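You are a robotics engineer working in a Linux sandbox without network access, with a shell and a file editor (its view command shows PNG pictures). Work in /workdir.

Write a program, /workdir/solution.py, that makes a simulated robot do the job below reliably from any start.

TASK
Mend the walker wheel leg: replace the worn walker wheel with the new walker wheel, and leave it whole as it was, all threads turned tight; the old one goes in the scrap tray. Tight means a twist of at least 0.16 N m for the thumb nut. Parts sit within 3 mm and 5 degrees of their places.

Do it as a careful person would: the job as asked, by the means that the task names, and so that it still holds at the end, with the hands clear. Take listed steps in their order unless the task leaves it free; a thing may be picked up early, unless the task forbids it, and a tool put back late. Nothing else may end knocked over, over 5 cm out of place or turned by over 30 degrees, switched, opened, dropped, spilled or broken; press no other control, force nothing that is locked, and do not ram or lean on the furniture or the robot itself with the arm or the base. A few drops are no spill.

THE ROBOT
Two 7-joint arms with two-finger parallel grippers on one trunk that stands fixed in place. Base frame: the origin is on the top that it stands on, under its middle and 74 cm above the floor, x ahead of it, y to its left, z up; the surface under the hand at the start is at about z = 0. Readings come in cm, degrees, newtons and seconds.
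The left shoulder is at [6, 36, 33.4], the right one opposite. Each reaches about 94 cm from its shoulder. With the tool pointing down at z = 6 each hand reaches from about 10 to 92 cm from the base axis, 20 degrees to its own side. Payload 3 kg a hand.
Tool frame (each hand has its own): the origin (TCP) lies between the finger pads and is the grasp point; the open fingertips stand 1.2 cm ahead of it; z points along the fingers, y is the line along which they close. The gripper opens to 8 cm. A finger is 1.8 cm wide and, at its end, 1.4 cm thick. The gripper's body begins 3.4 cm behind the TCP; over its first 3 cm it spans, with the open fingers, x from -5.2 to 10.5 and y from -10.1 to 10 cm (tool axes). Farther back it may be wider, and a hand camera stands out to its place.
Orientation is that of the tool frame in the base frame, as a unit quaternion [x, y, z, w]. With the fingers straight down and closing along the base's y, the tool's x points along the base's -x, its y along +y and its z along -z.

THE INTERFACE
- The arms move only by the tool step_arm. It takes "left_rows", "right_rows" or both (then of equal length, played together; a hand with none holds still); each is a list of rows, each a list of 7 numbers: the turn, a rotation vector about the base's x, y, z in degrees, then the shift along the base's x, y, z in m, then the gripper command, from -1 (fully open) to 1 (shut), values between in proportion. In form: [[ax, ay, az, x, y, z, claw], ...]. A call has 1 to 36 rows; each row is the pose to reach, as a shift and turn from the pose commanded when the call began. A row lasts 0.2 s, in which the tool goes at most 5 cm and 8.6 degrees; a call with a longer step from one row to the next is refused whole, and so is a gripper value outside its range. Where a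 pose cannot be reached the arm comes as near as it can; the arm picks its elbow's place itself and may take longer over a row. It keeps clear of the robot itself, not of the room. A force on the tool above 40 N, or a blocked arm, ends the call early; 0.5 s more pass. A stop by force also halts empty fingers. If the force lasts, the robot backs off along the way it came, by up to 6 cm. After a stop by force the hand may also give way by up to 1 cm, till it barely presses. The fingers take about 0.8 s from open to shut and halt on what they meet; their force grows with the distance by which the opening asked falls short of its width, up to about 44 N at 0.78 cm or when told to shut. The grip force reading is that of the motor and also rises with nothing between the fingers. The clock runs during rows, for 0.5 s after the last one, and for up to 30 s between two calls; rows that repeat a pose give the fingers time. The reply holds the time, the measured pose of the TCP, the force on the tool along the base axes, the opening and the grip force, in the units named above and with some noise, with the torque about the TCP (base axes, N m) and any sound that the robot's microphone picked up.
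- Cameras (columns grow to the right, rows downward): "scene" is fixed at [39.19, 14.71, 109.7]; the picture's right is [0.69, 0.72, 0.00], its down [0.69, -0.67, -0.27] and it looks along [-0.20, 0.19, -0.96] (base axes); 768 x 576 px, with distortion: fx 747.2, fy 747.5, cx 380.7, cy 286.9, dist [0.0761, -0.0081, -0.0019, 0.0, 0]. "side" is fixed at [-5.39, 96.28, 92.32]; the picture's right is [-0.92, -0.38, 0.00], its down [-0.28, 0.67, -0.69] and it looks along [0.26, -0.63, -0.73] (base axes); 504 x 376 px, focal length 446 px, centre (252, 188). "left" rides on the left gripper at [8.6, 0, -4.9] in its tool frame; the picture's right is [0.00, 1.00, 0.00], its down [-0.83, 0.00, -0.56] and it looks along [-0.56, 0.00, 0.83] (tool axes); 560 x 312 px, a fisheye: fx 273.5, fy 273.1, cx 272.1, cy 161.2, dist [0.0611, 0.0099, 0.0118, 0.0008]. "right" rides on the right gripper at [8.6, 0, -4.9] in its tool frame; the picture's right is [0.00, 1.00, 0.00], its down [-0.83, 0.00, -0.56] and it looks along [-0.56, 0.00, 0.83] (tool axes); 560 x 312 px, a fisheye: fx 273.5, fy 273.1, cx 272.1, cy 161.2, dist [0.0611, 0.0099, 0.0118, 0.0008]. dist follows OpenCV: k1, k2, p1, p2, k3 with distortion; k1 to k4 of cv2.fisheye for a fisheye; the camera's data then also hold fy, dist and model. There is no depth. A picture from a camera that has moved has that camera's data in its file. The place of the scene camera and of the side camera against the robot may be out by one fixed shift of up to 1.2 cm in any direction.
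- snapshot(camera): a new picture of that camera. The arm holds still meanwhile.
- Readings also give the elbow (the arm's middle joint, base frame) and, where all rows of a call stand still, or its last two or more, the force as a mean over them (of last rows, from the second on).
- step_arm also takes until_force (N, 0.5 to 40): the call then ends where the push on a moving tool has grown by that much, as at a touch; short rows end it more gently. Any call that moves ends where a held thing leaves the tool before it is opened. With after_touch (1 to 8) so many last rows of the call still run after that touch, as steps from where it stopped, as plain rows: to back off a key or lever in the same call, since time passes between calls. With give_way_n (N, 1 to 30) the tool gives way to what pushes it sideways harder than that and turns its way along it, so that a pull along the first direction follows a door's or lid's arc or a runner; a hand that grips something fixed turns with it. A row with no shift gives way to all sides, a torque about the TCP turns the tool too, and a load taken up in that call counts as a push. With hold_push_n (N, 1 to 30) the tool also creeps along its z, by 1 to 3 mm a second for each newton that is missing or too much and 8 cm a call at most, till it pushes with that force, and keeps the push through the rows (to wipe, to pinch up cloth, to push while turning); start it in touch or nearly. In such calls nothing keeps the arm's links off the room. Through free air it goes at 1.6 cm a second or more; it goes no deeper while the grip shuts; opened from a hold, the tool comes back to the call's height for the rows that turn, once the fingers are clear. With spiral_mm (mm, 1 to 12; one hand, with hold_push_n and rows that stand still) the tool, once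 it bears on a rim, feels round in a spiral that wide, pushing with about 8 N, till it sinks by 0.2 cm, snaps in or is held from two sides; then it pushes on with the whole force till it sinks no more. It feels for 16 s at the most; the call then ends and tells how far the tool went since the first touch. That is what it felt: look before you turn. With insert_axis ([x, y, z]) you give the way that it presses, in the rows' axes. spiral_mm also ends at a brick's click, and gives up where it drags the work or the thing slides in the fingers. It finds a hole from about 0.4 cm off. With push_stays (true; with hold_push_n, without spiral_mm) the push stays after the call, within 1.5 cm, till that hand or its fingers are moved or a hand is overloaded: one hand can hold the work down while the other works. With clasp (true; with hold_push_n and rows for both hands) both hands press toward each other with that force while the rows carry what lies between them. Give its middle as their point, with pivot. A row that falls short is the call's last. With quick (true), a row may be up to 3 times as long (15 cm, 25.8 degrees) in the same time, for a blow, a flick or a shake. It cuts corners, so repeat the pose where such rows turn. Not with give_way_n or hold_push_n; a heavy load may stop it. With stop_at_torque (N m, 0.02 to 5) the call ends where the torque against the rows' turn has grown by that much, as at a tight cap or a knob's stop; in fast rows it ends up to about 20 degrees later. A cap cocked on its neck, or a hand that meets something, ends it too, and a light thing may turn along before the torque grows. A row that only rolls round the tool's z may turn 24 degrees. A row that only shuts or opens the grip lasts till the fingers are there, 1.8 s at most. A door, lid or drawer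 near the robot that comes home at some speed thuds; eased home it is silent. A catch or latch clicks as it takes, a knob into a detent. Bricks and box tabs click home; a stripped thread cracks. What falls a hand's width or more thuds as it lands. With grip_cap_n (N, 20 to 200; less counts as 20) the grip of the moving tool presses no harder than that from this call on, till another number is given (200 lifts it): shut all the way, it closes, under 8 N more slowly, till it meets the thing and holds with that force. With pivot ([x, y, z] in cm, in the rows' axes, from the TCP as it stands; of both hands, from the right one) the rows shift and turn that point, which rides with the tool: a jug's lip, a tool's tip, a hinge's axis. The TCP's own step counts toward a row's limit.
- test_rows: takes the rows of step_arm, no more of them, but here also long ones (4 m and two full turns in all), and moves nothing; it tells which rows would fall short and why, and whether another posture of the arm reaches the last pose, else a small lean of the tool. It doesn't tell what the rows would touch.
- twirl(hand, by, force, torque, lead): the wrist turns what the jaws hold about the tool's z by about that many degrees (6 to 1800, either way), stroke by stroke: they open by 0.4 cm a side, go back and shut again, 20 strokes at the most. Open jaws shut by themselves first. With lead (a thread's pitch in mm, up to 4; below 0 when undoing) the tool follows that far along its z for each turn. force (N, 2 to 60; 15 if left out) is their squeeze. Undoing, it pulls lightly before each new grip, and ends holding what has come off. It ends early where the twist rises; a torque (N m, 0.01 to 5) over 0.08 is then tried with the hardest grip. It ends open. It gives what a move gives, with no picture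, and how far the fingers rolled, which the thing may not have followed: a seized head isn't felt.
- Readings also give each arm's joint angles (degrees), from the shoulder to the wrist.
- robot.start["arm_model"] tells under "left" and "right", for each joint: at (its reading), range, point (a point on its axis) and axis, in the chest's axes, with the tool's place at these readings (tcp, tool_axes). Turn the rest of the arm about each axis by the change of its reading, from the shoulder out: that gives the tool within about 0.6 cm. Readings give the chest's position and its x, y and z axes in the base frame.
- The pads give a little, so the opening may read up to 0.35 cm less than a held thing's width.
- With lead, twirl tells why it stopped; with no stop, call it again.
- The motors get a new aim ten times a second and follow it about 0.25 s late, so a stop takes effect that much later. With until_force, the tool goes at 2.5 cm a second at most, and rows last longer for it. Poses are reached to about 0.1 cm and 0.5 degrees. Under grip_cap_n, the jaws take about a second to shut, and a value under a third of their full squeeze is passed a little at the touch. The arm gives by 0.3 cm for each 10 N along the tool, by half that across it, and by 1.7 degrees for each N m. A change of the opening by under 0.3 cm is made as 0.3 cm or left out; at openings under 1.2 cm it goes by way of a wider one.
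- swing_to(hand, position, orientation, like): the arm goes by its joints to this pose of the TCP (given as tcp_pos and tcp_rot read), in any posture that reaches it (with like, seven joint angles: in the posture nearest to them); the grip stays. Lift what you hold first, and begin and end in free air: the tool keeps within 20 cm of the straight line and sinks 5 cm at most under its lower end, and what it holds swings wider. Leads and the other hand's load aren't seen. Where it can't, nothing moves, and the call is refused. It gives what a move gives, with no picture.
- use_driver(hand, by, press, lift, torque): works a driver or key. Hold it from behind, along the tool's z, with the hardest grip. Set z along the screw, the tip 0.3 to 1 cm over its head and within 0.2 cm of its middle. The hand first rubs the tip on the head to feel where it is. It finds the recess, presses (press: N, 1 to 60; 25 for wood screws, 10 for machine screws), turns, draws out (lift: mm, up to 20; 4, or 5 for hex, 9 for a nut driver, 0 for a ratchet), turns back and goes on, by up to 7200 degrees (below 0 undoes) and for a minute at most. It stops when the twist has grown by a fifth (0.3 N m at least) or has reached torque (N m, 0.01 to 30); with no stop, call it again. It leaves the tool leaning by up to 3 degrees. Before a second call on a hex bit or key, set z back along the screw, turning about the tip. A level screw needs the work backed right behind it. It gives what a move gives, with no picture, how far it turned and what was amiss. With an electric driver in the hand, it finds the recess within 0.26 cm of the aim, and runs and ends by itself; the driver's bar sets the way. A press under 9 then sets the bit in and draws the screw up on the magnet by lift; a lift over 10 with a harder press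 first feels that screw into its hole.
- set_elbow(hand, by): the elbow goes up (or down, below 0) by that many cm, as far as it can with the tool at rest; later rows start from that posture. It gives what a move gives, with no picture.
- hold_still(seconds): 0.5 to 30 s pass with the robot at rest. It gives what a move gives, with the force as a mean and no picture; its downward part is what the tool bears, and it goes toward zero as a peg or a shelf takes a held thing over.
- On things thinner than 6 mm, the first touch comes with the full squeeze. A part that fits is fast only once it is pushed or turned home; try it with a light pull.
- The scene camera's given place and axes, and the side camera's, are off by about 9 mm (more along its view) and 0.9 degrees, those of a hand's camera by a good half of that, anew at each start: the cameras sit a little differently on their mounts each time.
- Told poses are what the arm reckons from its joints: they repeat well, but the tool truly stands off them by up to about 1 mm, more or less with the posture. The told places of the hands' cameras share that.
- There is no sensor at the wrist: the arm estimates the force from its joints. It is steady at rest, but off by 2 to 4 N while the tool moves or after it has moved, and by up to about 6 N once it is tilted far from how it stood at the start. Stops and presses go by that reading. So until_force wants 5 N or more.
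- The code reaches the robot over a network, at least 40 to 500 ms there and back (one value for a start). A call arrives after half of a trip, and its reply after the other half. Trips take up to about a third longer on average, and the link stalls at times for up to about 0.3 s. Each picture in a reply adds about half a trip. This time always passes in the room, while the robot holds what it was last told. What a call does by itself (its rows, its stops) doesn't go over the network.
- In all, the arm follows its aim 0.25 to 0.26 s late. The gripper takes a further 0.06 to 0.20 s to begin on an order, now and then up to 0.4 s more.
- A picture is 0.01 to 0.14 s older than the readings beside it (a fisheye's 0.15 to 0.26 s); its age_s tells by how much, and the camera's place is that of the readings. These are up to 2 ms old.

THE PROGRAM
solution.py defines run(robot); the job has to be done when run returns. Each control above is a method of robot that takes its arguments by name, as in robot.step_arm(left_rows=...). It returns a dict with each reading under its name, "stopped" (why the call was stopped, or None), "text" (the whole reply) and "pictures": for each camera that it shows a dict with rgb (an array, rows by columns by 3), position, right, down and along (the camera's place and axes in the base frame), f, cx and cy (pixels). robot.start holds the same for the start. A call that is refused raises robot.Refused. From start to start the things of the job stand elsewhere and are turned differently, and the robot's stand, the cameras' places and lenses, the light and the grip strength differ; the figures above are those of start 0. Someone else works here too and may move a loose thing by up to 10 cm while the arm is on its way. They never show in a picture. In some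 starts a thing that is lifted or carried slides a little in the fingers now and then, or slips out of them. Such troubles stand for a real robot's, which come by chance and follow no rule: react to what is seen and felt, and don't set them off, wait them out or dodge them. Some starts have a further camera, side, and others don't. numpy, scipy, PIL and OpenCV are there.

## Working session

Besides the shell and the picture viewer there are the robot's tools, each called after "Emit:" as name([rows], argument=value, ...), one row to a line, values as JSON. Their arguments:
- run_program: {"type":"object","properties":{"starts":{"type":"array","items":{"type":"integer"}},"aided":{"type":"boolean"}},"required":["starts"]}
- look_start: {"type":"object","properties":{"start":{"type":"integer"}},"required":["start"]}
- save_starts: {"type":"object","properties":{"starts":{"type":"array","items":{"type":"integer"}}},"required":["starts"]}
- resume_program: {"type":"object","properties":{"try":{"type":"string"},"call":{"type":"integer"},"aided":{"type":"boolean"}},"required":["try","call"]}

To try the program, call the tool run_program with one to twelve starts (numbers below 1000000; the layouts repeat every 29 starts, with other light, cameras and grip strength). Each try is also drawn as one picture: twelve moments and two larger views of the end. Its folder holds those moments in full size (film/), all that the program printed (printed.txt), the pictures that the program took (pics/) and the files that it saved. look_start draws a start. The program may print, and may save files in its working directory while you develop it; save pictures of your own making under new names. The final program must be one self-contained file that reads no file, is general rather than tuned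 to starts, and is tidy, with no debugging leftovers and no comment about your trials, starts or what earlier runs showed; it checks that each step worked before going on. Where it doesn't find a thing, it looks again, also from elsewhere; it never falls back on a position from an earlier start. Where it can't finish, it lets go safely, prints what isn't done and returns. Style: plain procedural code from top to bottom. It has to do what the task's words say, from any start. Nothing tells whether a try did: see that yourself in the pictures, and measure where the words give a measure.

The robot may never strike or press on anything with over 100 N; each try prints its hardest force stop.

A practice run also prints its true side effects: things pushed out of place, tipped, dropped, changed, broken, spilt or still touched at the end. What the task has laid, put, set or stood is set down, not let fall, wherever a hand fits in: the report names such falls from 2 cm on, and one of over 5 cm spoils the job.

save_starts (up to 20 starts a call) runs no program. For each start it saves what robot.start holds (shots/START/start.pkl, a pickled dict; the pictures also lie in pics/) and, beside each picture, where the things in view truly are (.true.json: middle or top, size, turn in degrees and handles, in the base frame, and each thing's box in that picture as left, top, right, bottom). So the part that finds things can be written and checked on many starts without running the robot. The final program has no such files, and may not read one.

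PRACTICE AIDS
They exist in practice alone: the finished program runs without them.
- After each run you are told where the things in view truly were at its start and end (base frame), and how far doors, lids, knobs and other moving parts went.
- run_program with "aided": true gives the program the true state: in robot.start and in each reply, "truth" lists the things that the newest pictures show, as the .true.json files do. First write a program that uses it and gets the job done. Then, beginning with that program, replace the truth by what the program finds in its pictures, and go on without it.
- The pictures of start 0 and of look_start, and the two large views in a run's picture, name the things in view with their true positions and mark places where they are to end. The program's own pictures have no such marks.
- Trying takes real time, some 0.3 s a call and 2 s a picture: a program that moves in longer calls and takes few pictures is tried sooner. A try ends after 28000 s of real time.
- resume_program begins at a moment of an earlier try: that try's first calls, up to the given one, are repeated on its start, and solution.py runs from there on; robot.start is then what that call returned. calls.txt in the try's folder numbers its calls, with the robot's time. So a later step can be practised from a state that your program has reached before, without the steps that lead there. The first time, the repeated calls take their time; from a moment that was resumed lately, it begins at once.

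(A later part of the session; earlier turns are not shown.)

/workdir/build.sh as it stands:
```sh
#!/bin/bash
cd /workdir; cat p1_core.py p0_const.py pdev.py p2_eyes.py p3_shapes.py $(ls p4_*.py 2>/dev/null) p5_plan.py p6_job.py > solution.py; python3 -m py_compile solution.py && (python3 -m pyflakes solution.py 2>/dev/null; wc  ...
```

```bash
cd /workdir && ./build.sh && wc -l p*.py solution.py && cat p1_core.py p0_const.py pdev.py
```

```text
1297 solution.py
    25 p0_const.py
   167 p1_core.py
   172 p2_eyes.py
    94 p3_shapes.py
    48 p4_parts.py
   162 p5_plan.py
   623 p6_job.py
     6 pdev.py
  1297 solution.py
  2594 total
"""Replace the worn wheel of the walker leg with the new one.

Lengths are in cm, angles in degrees. A pose is [x, y, z, yaw, tilt]: the hand camera
faces along yaw, and tilt leans the hand's body that way.
"""
from types import SimpleNamespace

import cv2
import numpy as np
from scipy.ndimage import gaussian_filter1d, map_coordinates
from scipy.optimize import least_squares
from scipy.spatial.transform import Rotation

HANDS = ("right", "left")
SIDE = {"right": -1, "left": 1}
DOWN = Rotation.from_quat([0, 1, 0, 0])
TIP = 1.2                    # the fingertips, ahead of the TCP

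S = SimpleNamespace()


class Trouble(Exception):
    """A step that cannot be finished."""


class Slipped(Exception):
    """The held thing has left the fingers."""


# ---------------------------------------------------------------- arms

def turn(yaw, tilt=0.0):
    return Rotation.from_euler("ZY", [yaw, tilt], degrees=True) * DOWN


def heading(angle):
    return np.array([np.cos(np.radians(angle)), np.sin(np.radians(angle))])


def wrap(angle, middle=0.0):
    return (angle - middle + 180) % 360 - 180 + middle


def polar(hand, xy):
    """Distance and bearing of a place from the hand's shoulder."""
    d = np.asarray(xy[:2]) - S.arm[hand]["point"][0][:2]
    return np.hypot(*d), wrap(np.degrees(np.arctan2(d[1], d[0])), -45 * SIDE[hand])


def easy_yaw(hand, xy):
    """The yaw at which the last joint is in the middle of its range."""
    return polar(hand, xy)[1] - 45 * SIDE[hand]


def tool_of(hand, joints):
    """The tool's place and axes, the Jacobian and the joints' places at these angles (radians)."""
    arm = S.arm[hand]
    axes, shift = np.eye(3), np.zeros(3)
    lines, points = [], []
    for axis, point, angle in zip(arm["axis"], arm["point"], joints - arm["at"]):
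        lines.append(axes @ axis)
        points.append(axes @ point + shift)
        step = cv2.Rodrigues(lines[-1] * angle)[0]
        axes, shift = step @ axes, step @ (shift - points[-1]) + points[-1]
    tcp = axes @ arm["tcp"] + shift
    jacobian = np.vstack([np.cross(lines, tcp - np.array(points)).T, 30 * np.array(lines).T])
    return tcp, axes @ arm["tool_axes"].T, jacobian, points


def posture(hand, pose):
    """The joints' places for a pose with the elbow up, and how far they keep from their ends."""
    reach, bearing = polar(hand, pose)
    joints = np.radians([-SIDE[hand] * bearing, reach - 40, 0, 190 - 1.2 * reach, 0, 35,
                         SIDE[hand] * (pose[3] - bearing)])
    goal = turn(*pose[3:]).as_matrix()
    free = [0, 1, 3, 4, 5, 6]
    for _ in range(25):
        tcp, axes, jacobian, points = tool_of(hand, joints)
        error = np.r_[pose[:3] - tcp, 30 * cv2.Rodrigues(goal @ axes.T)[0].ravel()]
        if np.linalg.norm(error) < 0.05:
            joints = np.degrees(joints)
            low, high = S.arm[hand]["range"].T
            return points, min((joints - low).min(), (high - joints).min(), joints[3] - 35)
        j = jacobian[:, free]
        step = np.linalg.solve(j.T @ j + np.eye(6), j.T @ error)
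        joints[free] += step / max(1, 2 * abs(step).max())
    return points, -99.0


def reading(hand, name):
    return np.array(S.reply[f"{hand}_{name}"], float)


def tcp(hand):
    return reading(hand, "tcp_pos")


def adopt(hand):
    """Take the measured pose for the commanded one."""
    S.turned[hand] = Rotation.from_quat(reading(hand, "tcp_rot"))
    yaw, tilt, _ = (S.turned[hand] * DOWN.inv()).as_euler("ZYX", degrees=True)
    S.pose[hand] = np.r_[tcp(hand), wrap(yaw, easy_yaw(hand, tcp(hand))), tilt]


def rows_for(hand, poses, widths):
    rows, last = [], np.zeros(3)
    for pose, width in zip(poses, widths):
        twist = (turn(*pose[3:]) * S.turned[hand].inv()).as_rotvec(degrees=True)
        other_way = twist * (1 - 360 / max(np.linalg.norm(twist), 1e-9))
        last = min(twist, other_way, key=lambda vector: np.linalg.norm(vector - last))
        rows.append([*map(float, last), *map(float, (pose[:3] - S.pose[hand][:3]) / 100), float(1 - width / 4)])
    return rows


def play(hand, poses, width=None, **options):
    """Run through the poses, one a row. Returns why the arm stopped early, or None."""
    if width is not None:
        S.width[hand] = width
    for first in range(0, len(poses), 36):
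        part = poses[first:first + 36]
        S.reply = S.robot.step_arm(**{f"{hand}_rows": rows_for(hand, part, [S.width[hand]] * 36)}, **options)
        S.pose[hand], S.turned[hand] = np.array(part[-1], float), turn(*part[-1][3:])
        stopped = S.reply["stopped"] or ("out of reach" if "out of reach" in S.reply["text"] else None)
        if stopped or np.linalg.norm(tcp(hand) - S.pose[hand][:3]) > 0.5:
            adopt(hand)
        if stopped and "as much as was asked" not in stopped or "heard" in S.reply["text"]:
            log("STOP", stopped, [l for l in S.reply["text"].split("\n") if not l.startswith(("left_", "right_", "chest", "clock", "stopped"))], tcp(hand), reading(hand, "gripper_width"))
        if S.held and reading(hand, "gripper_width") < S.held_width - 0.6:
            log("SLIP", S.held, tcp(hand))
            S.place[S.held], S.held = tcp(hand) * [1, 1, 0], None
            raise Slipped
        if stopped:
            return stopped
    return None


def line(start, end, pace=4.0):
    change = np.asarray(end, float) - start
    count = max(np.linalg.norm(change[:3]) / pace, np.hypot(*change[3:]) / 8, 1)
    return [start + change * t for t in np.linspace(0, 1, int(np.ceil(count)) + 1)[1:]]


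def arc(hand, start, end):
    """Poses from start to end that swing round the shoulder instead of cutting past it."""
    (r0, a0), (r1, a1) = polar(hand, start), polar(hand, end)
    length = np.linalg.norm([r1 - r0, np.radians(a1 - a0) * max(r0, r1), end[2] - start[2]])
    count = max(length / 4.5, np.hypot(*(end - start)[3:]) / 8, 1)
    poses = []
    for t in np.linspace(0, 1, int(np.ceil(count)) + 1)[1:]:
        poses.append(start + (end - start) * t)
        poses[-1][:2] = S.arm[hand]["point"][0][:2] + (r0 + (r1 - r0) * t) * heading(a0 + (a1 - a0) * t)
    return poses


def begin(robot):
    vars(S).clear()
    S.robot, S.reply = robot, robot.start
    S.arm, S.pose, S.turned, S.width, S.resting = {}, {}, {}, {}, {}
    S.mount = {hand: np.zeros(6) for hand in HANDS}
    S.held, S.place, S.calibrated = None, {}, set()
    chest = np.array(robot.start["chest position"])
    for hand in HANDS:
        arm = {key: np.array(value, float) for key, value in robot.start["arm_model"][hand].items()}
        arm["axis"] /= np.linalg.norm(arm["axis"], axis=1)[:, None]
        S.arm[hand] = dict(arm, at=np.radians(arm["at"]), point=arm["point"] + chest, tcp=arm["tcp"] + chest)
        S.width[hand] = 8.0
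        adopt(hand)

# The wheel: radii, and heights over its underside.
TYRE, RIM_OUT, RIM_IN, RIM_TOP, HUB_TOP = 6.25, 5.16, 4.6, 2.25, 3.4
HUB_GRIP, WHEEL_TILT = 3.75, 34      # the hand leans so that the axle passes its palm
# The jig: heights over the table, and the clamps' distances from the axle.
WHEEL_SEAT, AXLE_TOP, CLAMP_TOP, CLAMPS = 6.4, 14.2, 6.5, (10.1, 24.2)
TRAY_HALF, TRAY_TOP, TRAY_FLOOR = 8.5, 3.5, 0.4
LEAFLET = (21, 9.65, -5.5, 26.5)     # half length, half depth, its ridge's offset and height
# The small parts from the top of the axle down. foot and face are the heights of the edges of
# the round side, seat that of the underside on the axle, tips that of the fingertips in a grip.
PARTS = {
    "axle cap": SimpleNamespace(colour="blue", radius=0.88, hole=0, foot=0, face=1.45, seat=13.2, tips=0.2),
    "thumb nut": SimpleNamespace(colour="brass", radius=1.5, hole=0.45, foot=0.35, face=1.38, seat=11.5, tips=0.15),
    "washer": SimpleNamespace(colour="steel", radius=1.35, hole=0.45, foot=0, face=0.25, seat=11.2, tips=-0.1),
    "spacer": SimpleNamespace(colour="black", radius=0.96, hole=0.52, foot=0, face=1.4, seat=9.8, tips=0.3),
}
PITCH, THREAD_TOP = 0.125, 12.28     # the nut leaves its thread with its underside at THREAD_TOP
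STROKE, TORQUE = 270, 0.28
WHEELS = WORN, NEW = "worn wheel", "new wheel"
# The hand as balls (x, y, z, radius) in the tool's axes: body, camera and wrist.
HAND_BALLS = ([(x, y, z, r) for y in (-7.6, -4, 0, 4, 7.6) for x, z, r in ((0, -5.9, 2.5), (0, -9, 2.8))]
              + [(-3, 0, -5.8, 2.2), (8.3, -1, -5.6, 2.2), (8.3, 1, -5.6, 2.2), (5, 0, -9, 2.5)]
              + [(0, 0, -15, 5.5), (0, 0, -21, 6), (0, 0, -26, 5.5)])
CAMERA, SIGHT = np.array([8.6, 0, -4.9]), np.array([-0.56, 0, 0.83])
SURVEY = ([42, -6, 40, 0, 12], [26, -4, 38, 0, 34], [28, 20, 38, 30, 17], [36, -20, 38, 0, 17])


def log(*a):
    np.set_printoptions(precision=2, suppress=True, linewidth=200)
    with open("log.txt", "a") as f:
        print("%4.0f" % S.reply["clock"], *[round(float(x), 2) if isinstance(x, (float, np.floating)) else x for x in a], file=f)
```

```bash
cd /workdir && cat p5_plan.py
```

```text
# ---------------------------------------------------------------- keeping clear

def block(place, x, y, z, radius=0.0):
    """An upright box, widened by radius, that spans x, y and z in the axes of place (x, y, yaw)."""
    yaw = place[2] if len(place) > 2 else 0
    return np.r_[place[:2], heading(yaw), x, y, z, radius]


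def post(place, radius, top, bottom=-9):
    return block(place[:2], (0, 0), (0, 0), (bottom, top), radius)


def gaps(balls, skip=()):
    """How far each ball (x, y, z, radius) is from the nearest known thing."""
    things = [b for name, blocks in S.blocks.items() if name not in skip for b in blocks]
    x, y, cos, sin, x0, x1, y0, y1, z0, z1, radius = np.array(things).T
    dx, dy, z = balls[:, :1] - x, balls[:, 1:2] - y, balls[:, 2:3]
    u, v = cos * dx + sin * dy, cos * dy - sin * dx
    flat = np.hypot(u - np.clip(u, x0, x1), v - np.clip(v, y0, y1)) - radius
    up = np.maximum(z - z1, z0 - z)
    return np.where((flat > 0) & (up > 0), np.hypot(flat, up), np.maximum(flat, up)).min(1) - balls[:, 3]


def note_robot():
    S.blocks = {"robot": [block([0, 0], (-12, 2), (0, 0), (-9, 14), 5), post([-6, 0], 3, 200)]}
    for hand in HANDS:
        shoulder = S.arm[hand]["point"][0]
        S.blocks["robot"] += [block(shoulder[:2], (-8, 0), (0, 0), (-9, 14), 7.3), post(shoulder, 7, 21),
                              post(shoulder, 10, 27, 21), post(shoulder, 13, 48, 27)]


def note_jig(jig):
    S.blocks["jig"] = [block(jig, (-5.5, 28.5), (-4.7, 4.7), (-9, 2)), block(jig, (0, 30), (-1.5, 1.5), (-9, 5.5)),
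                       block(jig, (4, 28), (9.3, 15.7), (-9, 2)), block(jig, (6, 26), (11.5, 13.5), (-9, 5)),
                       *[block(jig, (x - 1.5, x + 1.5), (-3.5, 3.5), (-9, CLAMP_TOP + 0.5)) for x in CLAMPS]]
    S.blocks["axle"] = [post(jig, 1.5, 13), post(jig, 0.9, 15)]


def note_leaflet(place):
    """The leaflet, and the space behind it, which no camera has seen."""
    half_length, half_depth, ridge, top = LEAFLET
    ends = (-half_length - 0.5, half_length + 0.5)
    S.blocks["leaflet"] = [block(place, ends, (-half_depth, half_depth + (ridge - half_depth) * part),
                                 (-9, top * (part + 0.1))) for part in np.arange(0, 0.95, 0.1)]
    S.blocks["leaflet"].append(block(place, (-half_length, 80), (-60, -2), (42, 200)))


def hand_balls(pose, width):
    fingers = [(0, side * (width / 2 + y), z, r) for side in (-1, 1) for y, z, r in ((0.7, 0.3, 0.9), (1.2, -1.8, 1.3))]
    balls = np.array(fingers + HAND_BALLS)
    balls[:, :3] = pose[:3] + turn(*pose[3:]).apply(balls[:, :3])
    if S.held in WHEELS:
        tyre = circle(pose[:3] - [0, 0, HUB_GRIP - 1.5], TYRE - 1.5, 12)
        balls = np.vstack([balls, np.c_[tyre, np.full(12, 1.5)]])
    return balls


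def room(hand, poses, skip=(), width=5.0):
    """The least gap between the arm and the things, and the least margin of its joints, over the poses."""
    poses = np.array(poses, float)
    gap = gaps(np.vstack([hand_balls(pose, width) for pose in poses]), skip).min()
    margin = np.inf if gap > 0 else -1
    for pose in poses:
        if margin < 0:
            break
        points, spare = posture(hand, pose)
        forearm = np.c_[points[4] + np.outer([0, 0.3, 0.6], points[3] - points[4]), [7.5, 8, 7]]
        gap, margin = min(gap, gaps(forearm, [*skip, "robot"]).min()), min(margin, spare)
    return gap, margin


def yaws(hand, xy, step=10):
    return easy_yaw(hand, xy) + np.arange(-150, 151, step)


def merit(hand, poses, skip=(), width=5.0):
    """How roomy and easy the poses are for the arm; below zero if it cannot take them."""
    gap, margin = room(hand, poses, skip, width)
    if gap < 0.5 or margin < 4:
        return -1
    return 1 + min(gap, 4) + min(margin, 25) / 10 - np.linalg.norm(poses[0] - S.pose[hand]) / 300


def ranked(hand, options, skip=(), width=5.0, least=0):
    """Those options (lists of poses) that the arm can take, the best first."""
    options = [np.array(poses, float) for poses in options]
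    merits = np.array([merit(hand, poses, skip, width) for poses in options])
    return [options[i] for i in np.argsort(-merits) if merits[i] > least]


def ways(hand, start, goal):
    """Ways between two poses, the low and plain ones first: up, round the shoulder and down."""
    lowest = max(start[2], goal[2])
    shoulder, bearing = S.arm[hand]["point"][0][:2], (polar(hand, start)[1] + polar(hand, goal)[1]) / 2
    for z in lowest + np.arange(0, max(42 - lowest, 1), 3.5):
        first, last = np.r_[start[:2], z, start[3:]], np.r_[goal[:2], z, goal[3:]]
        yield [first, last]
        for reach in (48, 38, 58):
            xy = shoulder + reach * heading(bearing)
            middle = [np.r_[xy, first[2:]], np.r_[xy, last[2:]]]
            yield [first, np.mean(middle, 0), last]
            yield from ([first, *middle, last], [*middle, last], [first, *middle])


def route(hand, goal, skip, width):
    """The first path to the goal that keeps well clear, or else the clearest one."""
    start = S.pose[hand]
    need, best = min(2.5, room(hand, [start, goal], skip, width)[0] - 0.3), (0.3, None)
    for way in ways(hand, start, goal):
        stops = [start, *way, goal]
        path = [pose for a, b in zip(stops, stops[1:]) if abs(b - a).max() > 0.01 for pose in arc(hand, a, b)] + [goal]
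        if gaps(np.vstack([hand_balls(pose, width) for pose in path]), skip).min() > min(need, best[0]):
            gap, margin = room(hand, path, skip, width)
            if margin > 2 and gap > need:
                return path
            if margin > 2 and gap > best[0]:
                best = (gap, path)
    return best[1]


def reachable(hand, path):
    picks = np.unique(np.linspace(0, len(path) - 1, 36).round().astype(int))
    rows = rows_for(hand, [path[i] for i in picks], [S.width[hand]] * 36)
    try:
        text = S.robot.test_rows(**{f"{hand}_rows": rows})["text"]
    except S.robot.Refused as e:
        log("TEST refused", e)
        return False
    if "fall short" in text:
        log("TEST", text[:250], path[-1])
    return "fall short" not in text


def travel(hand, options, skip=(), width=None):
    """Go to the first pose of the first option that can be reached, and return that option."""
    for poses in options[:12]:
        path = route(hand, poses[0], skip, max(S.width[hand], width or 3))
        if path and reachable(hand, path + list(poses[1:])) and not play(hand, path, width):
            return poses
    raise Trouble(f"the {hand} arm finds no clear way")


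def rest(hand):
    """Draw the hand in, high above the table, and swing it out of the other's way."""
    if hand in S.resting:
        return
    reach, bearing = polar(hand, S.pose[hand])
    shoulder = S.arm[hand]["point"][0][:2]
    away = 65 if hand == "left" else -50
    near = np.r_[shoulder + 38 * heading(bearing), max(S.pose[hand][2], 38), bearing, 0]
    if S.pose[hand][2] < 30:
        travel(hand, [[near]])
    play(hand, arc(hand, S.pose[hand], near) + arc(hand, near, np.r_[shoulder + 38 * heading(away), 42, away, 0]))
    S.resting[hand] = near


def use(hand):
    """Make room for this hand and bring it out."""
    rest(HANDS[hand == "right"])
    if hand in S.resting:
        play(hand, arc(hand, S.pose[hand], S.resting.pop(hand)))
```

```bash
cd /workdir && cat p6_job.py
```

```text
# ---------------------------------------------------------------- small moves

def moved(hand, **changes):
    pose = S.pose[hand].copy()
    for name, value in changes.items():
        pose[{"xy": slice(0, 2), "z": 2, "yaw": 3, "tilt": 4}[name]] = value
    return pose


def glide(hand, goal, pace=2.0, **options):
    return play(hand, line(S.pose[hand], goal, pace) + [goal], **options)


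def rise(hand, z, pace=2.0):
    glide(hand, moved(hand, z=max(z, S.pose[hand][2])), pace)


def feel(hand, z, force=5, pace=0.15):
    """Go straight to the height z, or as far as a touch allows; tells whether there was one."""
    for _ in range(5):
        before = tcp(hand)[2]
        if not play(hand, line(S.pose[hand], moved(hand, z=z), pace), until_force=force):
            return False
        if abs(tcp(hand)[2] - before) < 0.12:
            break
    return True


def settle(hand, goal, within=0.04):
    """Go to a pose nearby and work off what the readings say is missing."""
    for _ in range(4):
        S.pose[hand][:3] += 0.8 * (tcp(hand) - S.pose[hand][:3])
        glide(hand, goal, 1.5)
        if np.linalg.norm((tcp(hand) - goal[:3]) * [1, 1, 0.5]) < within:
            break


def let_go(hand, width):
    S.held = None
    play(hand, [S.pose[hand]] * 2, width)


def grip(hand, name, radius):
    """Shut the jaws on a round thing; they open again unless it is between them."""
    opening = S.width[hand]
    play(hand, [S.pose[hand]] * 2, 0)
    width = reading(hand, "gripper_width")
    log("grip", name, width, tcp(hand))
    if abs(width - 2 * radius) > 0.35:
        let_go(hand, opening)
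        return False
    S.held, S.held_width = name, width
    return True


# ---------------------------------------------------------------- finding the things

def views(hand, target, distance):
    """Poses from which the hand camera sees the target at that distance, past a held wheel too."""
    tilts, sides = ([WHEEL_TILT], (-18, 18)) if S.held in WHEELS else ([WHEEL_TILT, 20], [0])
    options = [[np.r_[target - turn(yaw, tilt).apply(CAMERA + distance * SIGHT + [0, side, 0]), yaw, tilt]]
               for yaw in yaws(hand, target, 30) for tilt in tilts for side in sides]
    return ranked(hand, options, width=8, least=3)


def search(hand, name, distance, spot):
    """Look for a thing where it was last, and then all round; spot(pic, middle) gives its place or None."""
    last = np.r_[S.place[name][:2], 0]
    for middle in [last, last, *circle(last, 15, 5), *circle(last, 32, 8)]:
        options = [poses for poses in views(hand, middle, distance) or views(hand, middle, distance + 12)
                   if abs(poses[0] - S.pose[hand]).max() > 8]
        try:
            travel(hand, options, width=None if S.held else 8)
        except Trouble:
            continue
        place = spot(look(hand), middle)
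        log("search", name, middle, place)
        if place is not None:
            S.place[name] = place
            return note(name)
    raise Trouble(f"the {name} was not found")


def note(name):
    """Mark a loose thing's place as taken."""
    place = S.place[name]
    if name == "tray":
        S.blocks[name] = [block(place, (-TRAY_HALF, TRAY_HALF), (-TRAY_HALF, TRAY_HALF), (-9, TRAY_TOP))]
    elif name in WHEELS:
        S.blocks[name] = [post(place, TYRE, place[2] + RIM_TOP + 0.4), post(place, 1.5, place[2] + HUB_TOP)]
    else:
        S.blocks[name] = [post(place, PARTS[name].radius, place[2] + PARTS[name].face)]


def tray_in(pics, middle, half=16):
    fit, place = spot_tray(pics, middle, half)
    log("tray", fit, place)
    return place if fit > 0.35 else None


def find_tray(hand):
    def spot(pic, middle):
        if S.held:
            hidden = np.ones(pic["rgb"].shape[:2], np.float32)
            tyre = np.vstack([circle(tcp(hand) - [0, 0, z], TYRE + 0.5) for z in (1, HUB_GRIP)])
            pic["open"] = cv2.fillConvexPoly(hidden, cv2.convexHull(np.int32(project(pic, tyre))), 0)
        return tray_in([pic], middle)

    search(hand, "tray", 30, spot)


def wheel_in(pic, name, middle, half, levels=(0,)):
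    """The place of the named wheel's underside in the picture, or None."""
    other = S.place.get(WHEELS[name == WORN])
    score, at = spot_rim(pic, middle, half, RIM_TOP + np.array(levels), 0.2, other)
    log("wheel", name, score, at)
    return at - [0, 0, RIM_TOP] if score > 0.45 else None


def look_from(hand, pose):
    """A picture from a pose that lies above everything on the table."""
    pose = np.array(pose, float)
    if play(hand, arc(hand, S.pose[hand], pose) + [pose]) not in (None, "out of reach"):
        raise Trouble(f"the {hand} arm was stopped on its way")
    return look(hand)


def survey(hand):
    """Find the jig and the leaflet, learn how the camera sits, then find the tray and the new wheel."""
    pics, levels = [], WHEEL_SEAT + RIM_TOP + np.array([-1.5, 0, 1.5])
    score, axle = 0, None
    for pose in SURVEY:
        pics.append(look_from(hand, pose))
        score, axle = max((score, axle), spot_rim(pics[-1], np.array([35, 5]), 45, levels, 0.25), key=lambda f: f[0])
        if len(pics) > 1 and score > 0.45:
            break
    else:
        raise Trouble("the worn wheel was not found")
    for yaw in (0, 25, -25):
        pics.append(look_from(hand, [axle[0] + 2, axle[1] - 6, 35, yaw, 8]))
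        jig_fit, jig = spot_jig(pics, axle)
        leaflet_fit, leaflet = spot_leaflet(pics, jig)
        log("survey", score, axle, jig_fit, jig, leaflet_fit, leaflet)
        if jig_fit > 0.1 and leaflet_fit > 0.4:
            break
    else:
        raise Trouble("the jig and its leaflet were not found")
    note_jig(jig)
    note_leaflet(leaflet)
    S.place[WORN] = np.r_[axle[:2], WHEEL_SEAT]
    note(WORN)
    if not (calibrate(hand, WORN) or calibrate(hand, WORN)):
        raise Trouble("the axle could not be measured")
    S.axle, S.overview = S.place[WORN][:2], pics
    note_jig(np.r_[S.axle, jig[2]])
    wheels = [wheel_in(pic, NEW, S.axle, 45) for pic in pics]
    for name, place in (("tray", tray_in(pics, S.axle, 36)), (NEW, next((at for at in wheels if at is not None), None))):
        S.place[name] = S.axle if place is None else place
        if place is None and name == NEW:
            search(hand, NEW, 40, lambda pic, middle: wheel_in(pic, NEW, middle, 35))
        elif place is None:
            find_tray(hand)
        note(name)


def calibrate(hand, name):
    """Look at a wheel from five sides, to learn how the camera sits and where exactly the wheel is."""
    centre = S.place[name] + [0, 0, RIM_TOP]

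    def stands(yaw, back, height):
        poses = [[*centre[:2] - b * heading(yaw), centre[2] + h, yaw, tilt]
                 for b, h in ((back, height), (0, 11)) for tilt in (0, 17, WHEEL_TILT)]
        return [option for pose in poses for option in ranked(hand, [[pose]], width=8, least=3)]

    span = [yaw for yaw in yaws(hand, centre)[4:-4] if stands(yaw, 0, 11)]
    if len(span) < 3:
        return False
    if abs(span[-1] - S.pose[hand][3]) < abs(span[0] - S.pose[hand][3]):
        span.reverse()
    pics = []
    for i, (back, height) in zip(np.linspace(0, len(span) - 1, 5), ((0, 11), (5, 9.5), (0, 8.5), (-3, 12), (0, 11))):
        try:
            travel(hand, stands(span[round(i)], back, height), width=8)
        except Trouble:
            continue
        pics.append(look(hand))
    centre = fit_mount(hand, pics, centre)
    if centre is None:
        return False
    S.place[name] = centre - [0, 0, RIM_TOP]
    S.calibrated.add(hand)
    note(name)
    return True


# ---------------------------------------------------------------- the small parts

def table_grips(hand, place, part):
    """The ways to take a part from the table upright, each as (pose to look from, pose above, pose of the grip)."""
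    for lead in (4, 0):
        options = [[[*place[:2] + lead * heading(yaw), place[2] + 7.5, yaw, 0], [*place[:2], place[2] + 3.5, yaw, 0],
                    [*place[:2], place[2] + TIP, yaw, 0]] for yaw in yaws(hand, place, 20)]
        options = ranked(hand, options, width=2 * part.radius + 1.6)
        if options:
            break
    return options


def free_spots(radius):
    """Bare places on the table near the axle, the open and near ones first, with their costs."""
    ticks = np.arange(-34, 35, 2)
    spots = lattice(S.axle[0] + ticks, S.axle[1] + ticks, [0])
    patch = np.vstack([circle([0, 0, 0], (radius + 2.5) * part, 16) for part in (0.25, 0.6, 1)])
    bare = np.max([sample(pic, cv2.blur(colour(pic, "wood"), (3, 3)), project(pic, spots[:, None] + patch))
                   for pic in S.overview], 0).min(1)
    space = gaps(np.c_[spots, np.full(len(spots), radius)])
    costs = np.linalg.norm(spots[:, :2] - S.axle, axis=1) - 2.5 * np.minimum(space, 6)
    return [(costs[i], spots[i]) for i in np.argsort(costs) if bare[i] > 0.5 and space[i] > 1.5]


def park(hand, name):
    """Set the held part down on a free place of the table."""
    part, found = PARTS[name], []
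    for cost, spot in free_spots(part.radius)[:120]:
        if polar(hand, spot)[0] < 72:
            options = table_grips(hand, spot, part)
            if options:
                found.append((cost - 4 * merit(hand, options[0]) + 0.3 * abs(polar(hand, spot)[0] - 52), spot, options))
    if not found:
        raise Trouble("there is no free place on the table")
    _, spot, options = min(found, key=lambda entry: entry[0])
    travel(hand, [np.array([above + [0, 0, 4, 0, 0], low]) for _, above, low in options])
    glide(hand, moved(hand, z=TIP + 1.4))
    feel(hand, TIP - 0.4)
    let_go(hand, 2 * part.radius + 1.6)
    S.place[name] = tcp(hand) * [1, 1, 0]
    log("parked", name, tcp(hand), S.pose[hand][3])
    note(name)
    rise(hand, 7.5)


def part_in(pic, name, middle, half):
    score, at = max((spot_part(pic, PARTS[name], np.r_[middle[:2], z], half) for z in (0,)), key=lambda f: f[0])
    log("part", name, score, at)
    return at if score > 0.55 else None


def pick_part(hand, name):
    """Take a part from the table. Returns the offset of its underside from the TCP, ahead and up, or None."""
    part = PARTS[name]
    S.blocks.pop(name, None)
    _, above, low = travel(hand, table_grips(hand, S.place[name], part), width=2 * part.radius + 1.6)
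    pic = look(hand)
    at = part_in(pic, name, S.place[name], 2)
    if at is None:
        search(hand, name, 22, lambda pic, middle: part_in(pic, name, middle, 15))
        return None
    v, agree = fit_part(pic, part, at, [1, 1, 0, 0, 0])
    shift, S.place[name] = np.linalg.norm(v[:2] - low[:2]), v[:3]
    log("fit", name, v, agree, shift)
    if shift > 1:
        return None
    glide(hand, np.r_[v[:2], above[2:]])
    settle(hand, np.r_[v[:2], low[2] + 0.6, low[3:]])
    if feel(hand, low[2] - 0.4) and tcp(hand)[2] < low[2] + 0.2:
        floor = tcp(hand)[2]
        glide(hand, moved(hand, xy=v[:2], z=floor + (part.tips if part.tips > 0 else -0.03)))
        seen, agree = fit_part(look(hand), part, v[:3], [0.015, 0.015, 0.2, 0, 0], (5, 3, 2))
        grasp = SimpleNamespace(ahead=(v[:2] - tcp(hand)[:2]) @ heading(low[3]), below=tcp(hand)[2] - floor + TIP,
                                seen_below=tcp(hand)[2] - (seen[2] if agree > 0.3 else v[2]))
        log("ref", name, floor, seen[:3] - v[:3], agree, grasp)
        if grip(hand, name, part.radius):
            rise(hand, low[2] + 6)
            return grasp
    rise(hand, low[2] + 6)
    return None


def held_offset(hand, part, grasp):
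    """How far the held part looks to be off the place in the fingers that it was taken at."""
    expected = tcp(hand) + [*grasp.ahead * heading(S.pose[hand][3]), -grasp.seen_below]
    v, agree = fit_part(look(hand), part, expected, [0.2, 0.2, 0, 0, 0], (8, 5, 3, 2))
    log("held", placed([v[:3] - expected], [0, 0, -S.pose[hand][3]])[0] * 10, agree)
    return (v - np.r_[expected, 0, 0])[:2] if agree > 0.3 else None


def over_axle(hand, z, offset=0):
    return np.r_[S.axle - offset, z, easy_yaw(hand, S.axle), 0]


def on_axle(hand, name, seats):
    """Whether the part is seen on the axle with its underside at one of these heights."""
    travel(hand, [[over_axle(hand, 18)]], ["axle"], 6)
    pic = look(hand)
    score = max(spot_part(pic, PARTS[name], np.r_[S.axle, z], 0.15)[0] for z in seats)
    log("on axle", name, score, fit_part(pic, PARTS[name], np.r_[S.axle, seats[0]], [0.02, 0.02, .3, 0, 0]))
    return score > 0.4


def roll(hand, yaw):
    count = int(abs(yaw - S.pose[hand][3]) / 23) + 1
    return play(hand, [moved(hand, yaw=y) for y in np.linspace(S.pose[hand][3], yaw, count + 1)[1:]])


def stroke(hand, way):
    """Take the nut anew and turn it by one stroke: way is 1 to undo it, -1 to do it up."""
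    part, middle = PARTS["thumb nut"], easy_yaw(hand, S.axle)
    if S.held:
        let_go(hand, 2 * part.radius + 1)
    roll(hand, middle - way * STROKE / 2)
    settle(hand, moved(hand, xy=S.axle, z=S.nut + part.tips + TIP), 0.08)
    if not grip(hand, "thumb nut", part.radius):
        raise Trouble("the thumb nut is not between the fingers")
    glide(hand, moved(hand, z=S.pose[hand][2] + way * PITCH))
    roll(hand, middle + way * STROKE / 2)
    S.nut = min(S.nut + way * PITCH * STROKE / 360, THREAD_TOP)


def nut_lifts(hand):
    before = tcp(hand)[2]
    play(hand, line(S.pose[hand], moved(hand, z=before + 0.5), 0.1), until_force=11)
    log("pull", tcp(hand)[2] - before)
    return tcp(hand)[2] > before + 0.35


def unscrew(hand):
    for _ in range(14):
        stroke(hand, 1)
        if S.nut > THREAD_TOP - PITCH and nut_lifts(hand):
            return
    raise Trouble("the thumb nut does not come off")


def screw_tight(hand):
    """Start the nut on its thread, run it down, and twist it until it will not turn any further."""
    part = PARTS["thumb nut"]
    for _ in range(4):
        S.nut = THREAD_TOP
        stroke(hand, -1)
        stroke(hand, -1)
        if not nut_lifts(hand):
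            break
        feel(hand, THREAD_TOP + part.tips + TIP - 0.2, 6)
    else:
        raise Trouble("the thumb nut does not take its thread")
    while S.nut > part.seat + 1.3 * PITCH:
        stroke(hand, -1)
    let_go(hand, 2 * part.radius + 1)
    roll(hand, easy_yaw(hand, S.axle))
    for _ in range(8):
        settle(hand, moved(hand, xy=S.axle, z=part.seat + part.tips + TIP + 0.1), 0.08)
        S.reply = S.robot.twirl(hand=hand, by=540, force=20, torque=TORQUE, lead=10 * PITCH)
        adopt(hand)
        S.width[hand] = float(reading(hand, "gripper_width"))
        log("twirl", S.reply["text"].split("\n")[-3:], S.reply["stopped"], S.reply.get("fingers rolled"))
        if "twist" in S.reply["text"] and abs(S.reply["fingers rolled"]) < 20:
            return
    raise Trouble("the thumb nut does not come tight")


def take_off(hand, name):
    """Take a small part off the axle and lay it on the table."""
    part = PARTS[name]
    for _ in range(5):
        try:
            travel(hand, [[over_axle(hand, 17)]], ["axle"], 2 * part.radius + 1.6)
            settle(hand, over_axle(hand, 16.6), 0.06)
            feel(hand, (S.nut if name == "thumb nut" else part.seat) + part.tips + TIP, 8, 0.5)
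            if name == "thumb nut":
                unscrew(hand)
            elif not grip(hand, name, part.radius):
                rise(hand, 17)
                continue
            rise(hand, AXLE_TOP + TIP + 1.2, 0.5)
            return park(hand, name)
        except Slipped:
            rise(hand, 17)
            if not on_axle(hand, name, np.arange(part.seat, part.seat + 0.9, 0.2)):
                return search(hand, name, 22, lambda pic, middle: part_in(pic, name, middle, 15))
    raise Trouble(f"the {name} does not come off")


def thread_on(hand, name, grasp, doubt):
    """Lower the held part over the axle; tells whether it went down to its seat."""
    part = PARTS[name]
    top = AXLE_TOP + grasp.below
    travel(hand, [[over_axle(hand, top + 1.2)]], ["axle"])
    offset = held_offset(hand, part, grasp)
    if offset is None or np.linalg.norm(offset) > 0.15:
        if doubt:
            return False
        offset = np.zeros(2)
    offset = offset + grasp.ahead * heading(S.pose[hand][3])
    settle(hand, over_axle(hand, top + 0.15, offset))
    start = S.pose[hand]
    play(hand, [start + [*0.08 * np.sin(np.pi * t) * heading(900 * t), -0.4 * t, 0, 0] for t in np.linspace(0, 1, 21)[1:]])
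    log("helix", (tcp(hand) - start[:3]) * 10, reading(hand, "contact_force"))
    seat = THREAD_TOP if name == "thumb nut" else part.seat
    feel(hand, seat + grasp.below - 0.3, 6, 0.25)
    height = tcp(hand)[2] - grasp.below
    log("down", name, height)
    if name == "axle cap" and height < AXLE_TOP - 0.25:
        play(hand, line(S.pose[hand], moved(hand, z=seat + grasp.below - 1.2), 0.1), until_force=30)
        height = tcp(hand)[2] - grasp.below
        glide(hand, moved(hand, z=tcp(hand)[2]))
        log("pushed", height, tcp(hand)[2] - grasp.below)
    if height < seat + 0.25:
        held_offset(hand, part, grasp)
        return True
    rise(hand, top + 1.2, 0.5)
    return False


def put_on(hand, name):
    """Take a small part from the table and put it back on the axle."""
    part, tries = PARTS[name], 0
    for _ in range(16):
        try:
            grasp = pick_part(hand, name)
            if grasp is None:
                continue
            tries += 1
            if not thread_on(hand, name, grasp, tries % 3):
                park(hand, name)
                continue
            if name == "thumb nut":
                screw_tight(hand)
            let_go(hand, 2 * part.radius + 1.2)
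        except Slipped:
            let_go(hand, 2 * part.radius + 1.2)
        rise(hand, 18)
        if on_axle(hand, name, [part.seat]):
            return
        search(hand, name, 22, lambda pic, middle: part_in(pic, name, middle, 15))
    raise Trouble(f"the {name} does not go on the axle")


# ---------------------------------------------------------------- the wheels

def wheel_stands(hand, place, lift, skip):
    """The ways to hold a wheel whose underside is at place, each as poses from lift above it downward."""
    options = [[[*place[:2], place[2] + HUB_GRIP + up, yaw, WHEEL_TILT] for up in (lift, lift / 2, 0)]
               for yaw in yaws(hand, place)]
    return ranked(hand, options, skip)


def hand_for(name):
    """The hand that can best take this wheel."""
    def worth(hand):
        options = wheel_stands(hand, S.place[name], 8.5, [name, "axle"])
        gap, margin = room(hand, options[0], [name, "axle"]) if options else (-9, 0)
        return min(gap, 2.5) + min(margin, 15) / 10 + 0.4 * (hand in S.calibrated) + 0.1 * (hand not in S.resting)

    return max(HANDS, key=worth)


def pick_wheel(name):
    """Take a wheel by its hub and lift it clear. Returns the hand that holds it."""
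    for _ in range(8):
        hand = hand_for(name)
        use(hand)
        threaded = S.place[name][2] > WHEEL_SEAT - 1
        skip = [name, "axle"] if threaded else [name]
        if hand in S.calibrated or calibrate(hand, name):
            high, _, low = travel(hand, wheel_stands(hand, S.place[name], 9, skip), skip, 5)
            pic = look(hand)
            at = wheel_in(pic, name, S.place[name], 3, [S.place[name][2]])
            v = None if at is None else fit_wheel(pic, at + [0, 0, RIM_TOP], [1, 1, 1, 5, 5])
            log("fit", name, v, low)
            if v is not None:
                S.place[name] = v[:3] - [0, 0, RIM_TOP]
                note(name)
                if np.linalg.norm(S.place[name] + [0, 0, HUB_GRIP] - low[:3]) > 0.7:
                    continue
                settle(hand, moved(hand, xy=v[:2], z=low[2] + (6 if threaded else 2.5)), 0.06)
                feel(hand, low[2], 8, 0.4)
                taken = tcp(hand)[2] < low[2] + 0.4 and grip(hand, name, 1.5)
                if taken:
                    del S.blocks[name]
                rise(hand, high[2], 1)
                if taken:
                    return hand
                continue
        find_wheel(hand, name)
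    raise Trouble(f"the {name} cannot be taken")


def find_wheel(hand, name):
    def spot(pic, middle):
        return wheel_in(pic, name, middle, 22, [0, TRAY_FLOOR, 1.8, WHEEL_SEAT])

    S.blocks.pop(name, None)
    search(hand, name, 32, spot)


def held_wheel(hand):
    """The held wheel's underside from the TCP, and its lean."""
    pic = look(hand)
    guess = tcp(hand) + [0, 0, RIM_TOP - HUB_GRIP]
    score, at = spot_rim(pic, guess, 1.5, guess[2] + np.arange(-1.5, 1, 0.4), 0.1)
    v = fit_wheel(pic, at if score > 0.3 else guess, [1, 1, 1, 10, 10])
    log("held wheel", score, None if v is None else v - [*guess, 0, 0])
    return (None, None) if v is None else (posed(np.array([0, 0, -RIM_TOP]), v) - tcp(hand), v[3:])


def lay_wheel(hand, place, skip, rim=0.0):
    """Lower the held wheel to place and let go of it there, unless it meets something on the way."""
    high, _, low = travel(hand, wheel_stands(hand, place, 8.5, skip))
    offset, _ = held_wheel(hand)
    offset = np.array([0, 0, -HUB_GRIP]) if offset is None else offset
    glide(hand, moved(hand, xy=place[:2] - offset[:2], z=place[2] + max(rim, 1.5) + 1 - offset[2]))
    feel(hand, place[2] - offset[2] - 0.6, 6, 0.25)
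    down = tcp(hand)[2] + offset[2] < place[2] + 1.6
    log("laid", tcp(hand) + offset, place)
    if down:
        name = S.held
        let_go(hand, 5)
        S.place[name] = np.array(place, float)
        note(name)
    rise(hand, high[2])
    return down


def in_tray(hand):
    pic = look(hand)
    at = wheel_in(pic, WORN, S.place[WORN], 8, [TRAY_FLOOR])
    fit, tray = spot_tray([pic], S.place["tray"], 8)
    log("in tray", at, fit, tray)
    return at is not None and np.linalg.norm(at[:2] - tray[:2]) < 3.2


def scrap_worn_wheel(hand):
    find_tray(hand)
    for _ in range(5):
        try:
            hand = hand if S.held else pick_wheel(WORN)
            if not lay_wheel(hand, np.r_[S.place["tray"][:2], TRAY_FLOOR], ["tray"], TRAY_TOP):
                find_tray(hand)
                continue
        except Slipped:
            let_go(hand, 5)
            rise(hand, 19)
            find_wheel(hand, WORN)
        if in_tray(hand):
            return
    raise Trouble("the worn wheel does not go in the tray")


def slide_on(hand):
    """Lower the held wheel over the axle; tells whether it went down to its seat."""
    seat = np.r_[S.axle, WHEEL_SEAT]
    high, _, low = travel(hand, wheel_stands(hand, seat, 9.3, ["axle"]))
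    for _ in range(3):
        offset, lean = held_wheel(hand)
        if offset is None:
            return False
        nod = lean @ heading(S.pose[hand][3] + 90)
        if abs(nod) < 1.2:
            break
        if abs(S.pose[hand][4] - nod - WHEEL_TILT - 1) > 6:
            return False
        glide(hand, moved(hand, tilt=S.pose[hand][4] - nod))
    top = AXLE_TOP - offset[2]
    settle(hand, moved(hand, xy=S.axle - offset[:2], z=top + 0.3), 0.05)
    start = tcp(hand)
    if feel(hand, top - 1.5):
        log("caught", tcp(hand) - start)
        play(hand, [S.pose[hand]] * 3, hold_push_n=6, spiral_mm=4, insert_axis=[0, 0, -1])
        adopt(hand)
        log("spiral", tcp(hand) - start, S.reply["text"][-200:])
    if tcp(hand)[2] < top - 0.6:
        feel(hand, WHEEL_SEAT - offset[2] - 0.5, 9, 0.4)
    log("seat", tcp(hand) + offset)
    if tcp(hand)[2] + offset[2] < WHEEL_SEAT + 1:
        let_go(hand, 5)
    rise(hand, high[2], 1)
    return not S.held


def mount_new_wheel():
    seat = np.r_[S.axle, WHEEL_SEAT]
    for _ in range(6):
        try:
            hand = pick_wheel(NEW)
            source = S.place[NEW]
            if not slide_on(hand):
                if not lay_wheel(hand, source, []):
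                    raise Trouble("the new wheel cannot be set down")
                continue
        except Slipped:
            hand = next(hand for hand in HANDS if hand not in S.resting)
            let_go(hand, 5)
            rise(hand, 19)
        v = fit_wheel(look(hand), seat + [0, 0, RIM_TOP], [1, 1, 1, 5, 5])
        log("mounted", v)
        if v is not None and np.linalg.norm(v[:3] - seat - [0, 0, RIM_TOP]) < 0.5:
            S.place[NEW] = seat
            return note(NEW)
        find_wheel(hand, NEW)
    raise Trouble("the new wheel does not go on the axle")


def run(robot):
    begin(robot)
    note_robot()
    S.nut = PARTS["thumb nut"].seat
    hand = "right"
    try:
        use(hand)
        survey(hand)
        for name in PARTS:
            take_off(hand, name)
        scrap_worn_wheel(hand)
        mount_new_wheel()
        use(hand)
        for name in reversed(PARTS):
            put_on(hand, name)
        rise(hand, 25)
        print("done")
    except Trouble as trouble:
        log("TROUBLE", trouble)
        print("not done:", trouble)
```

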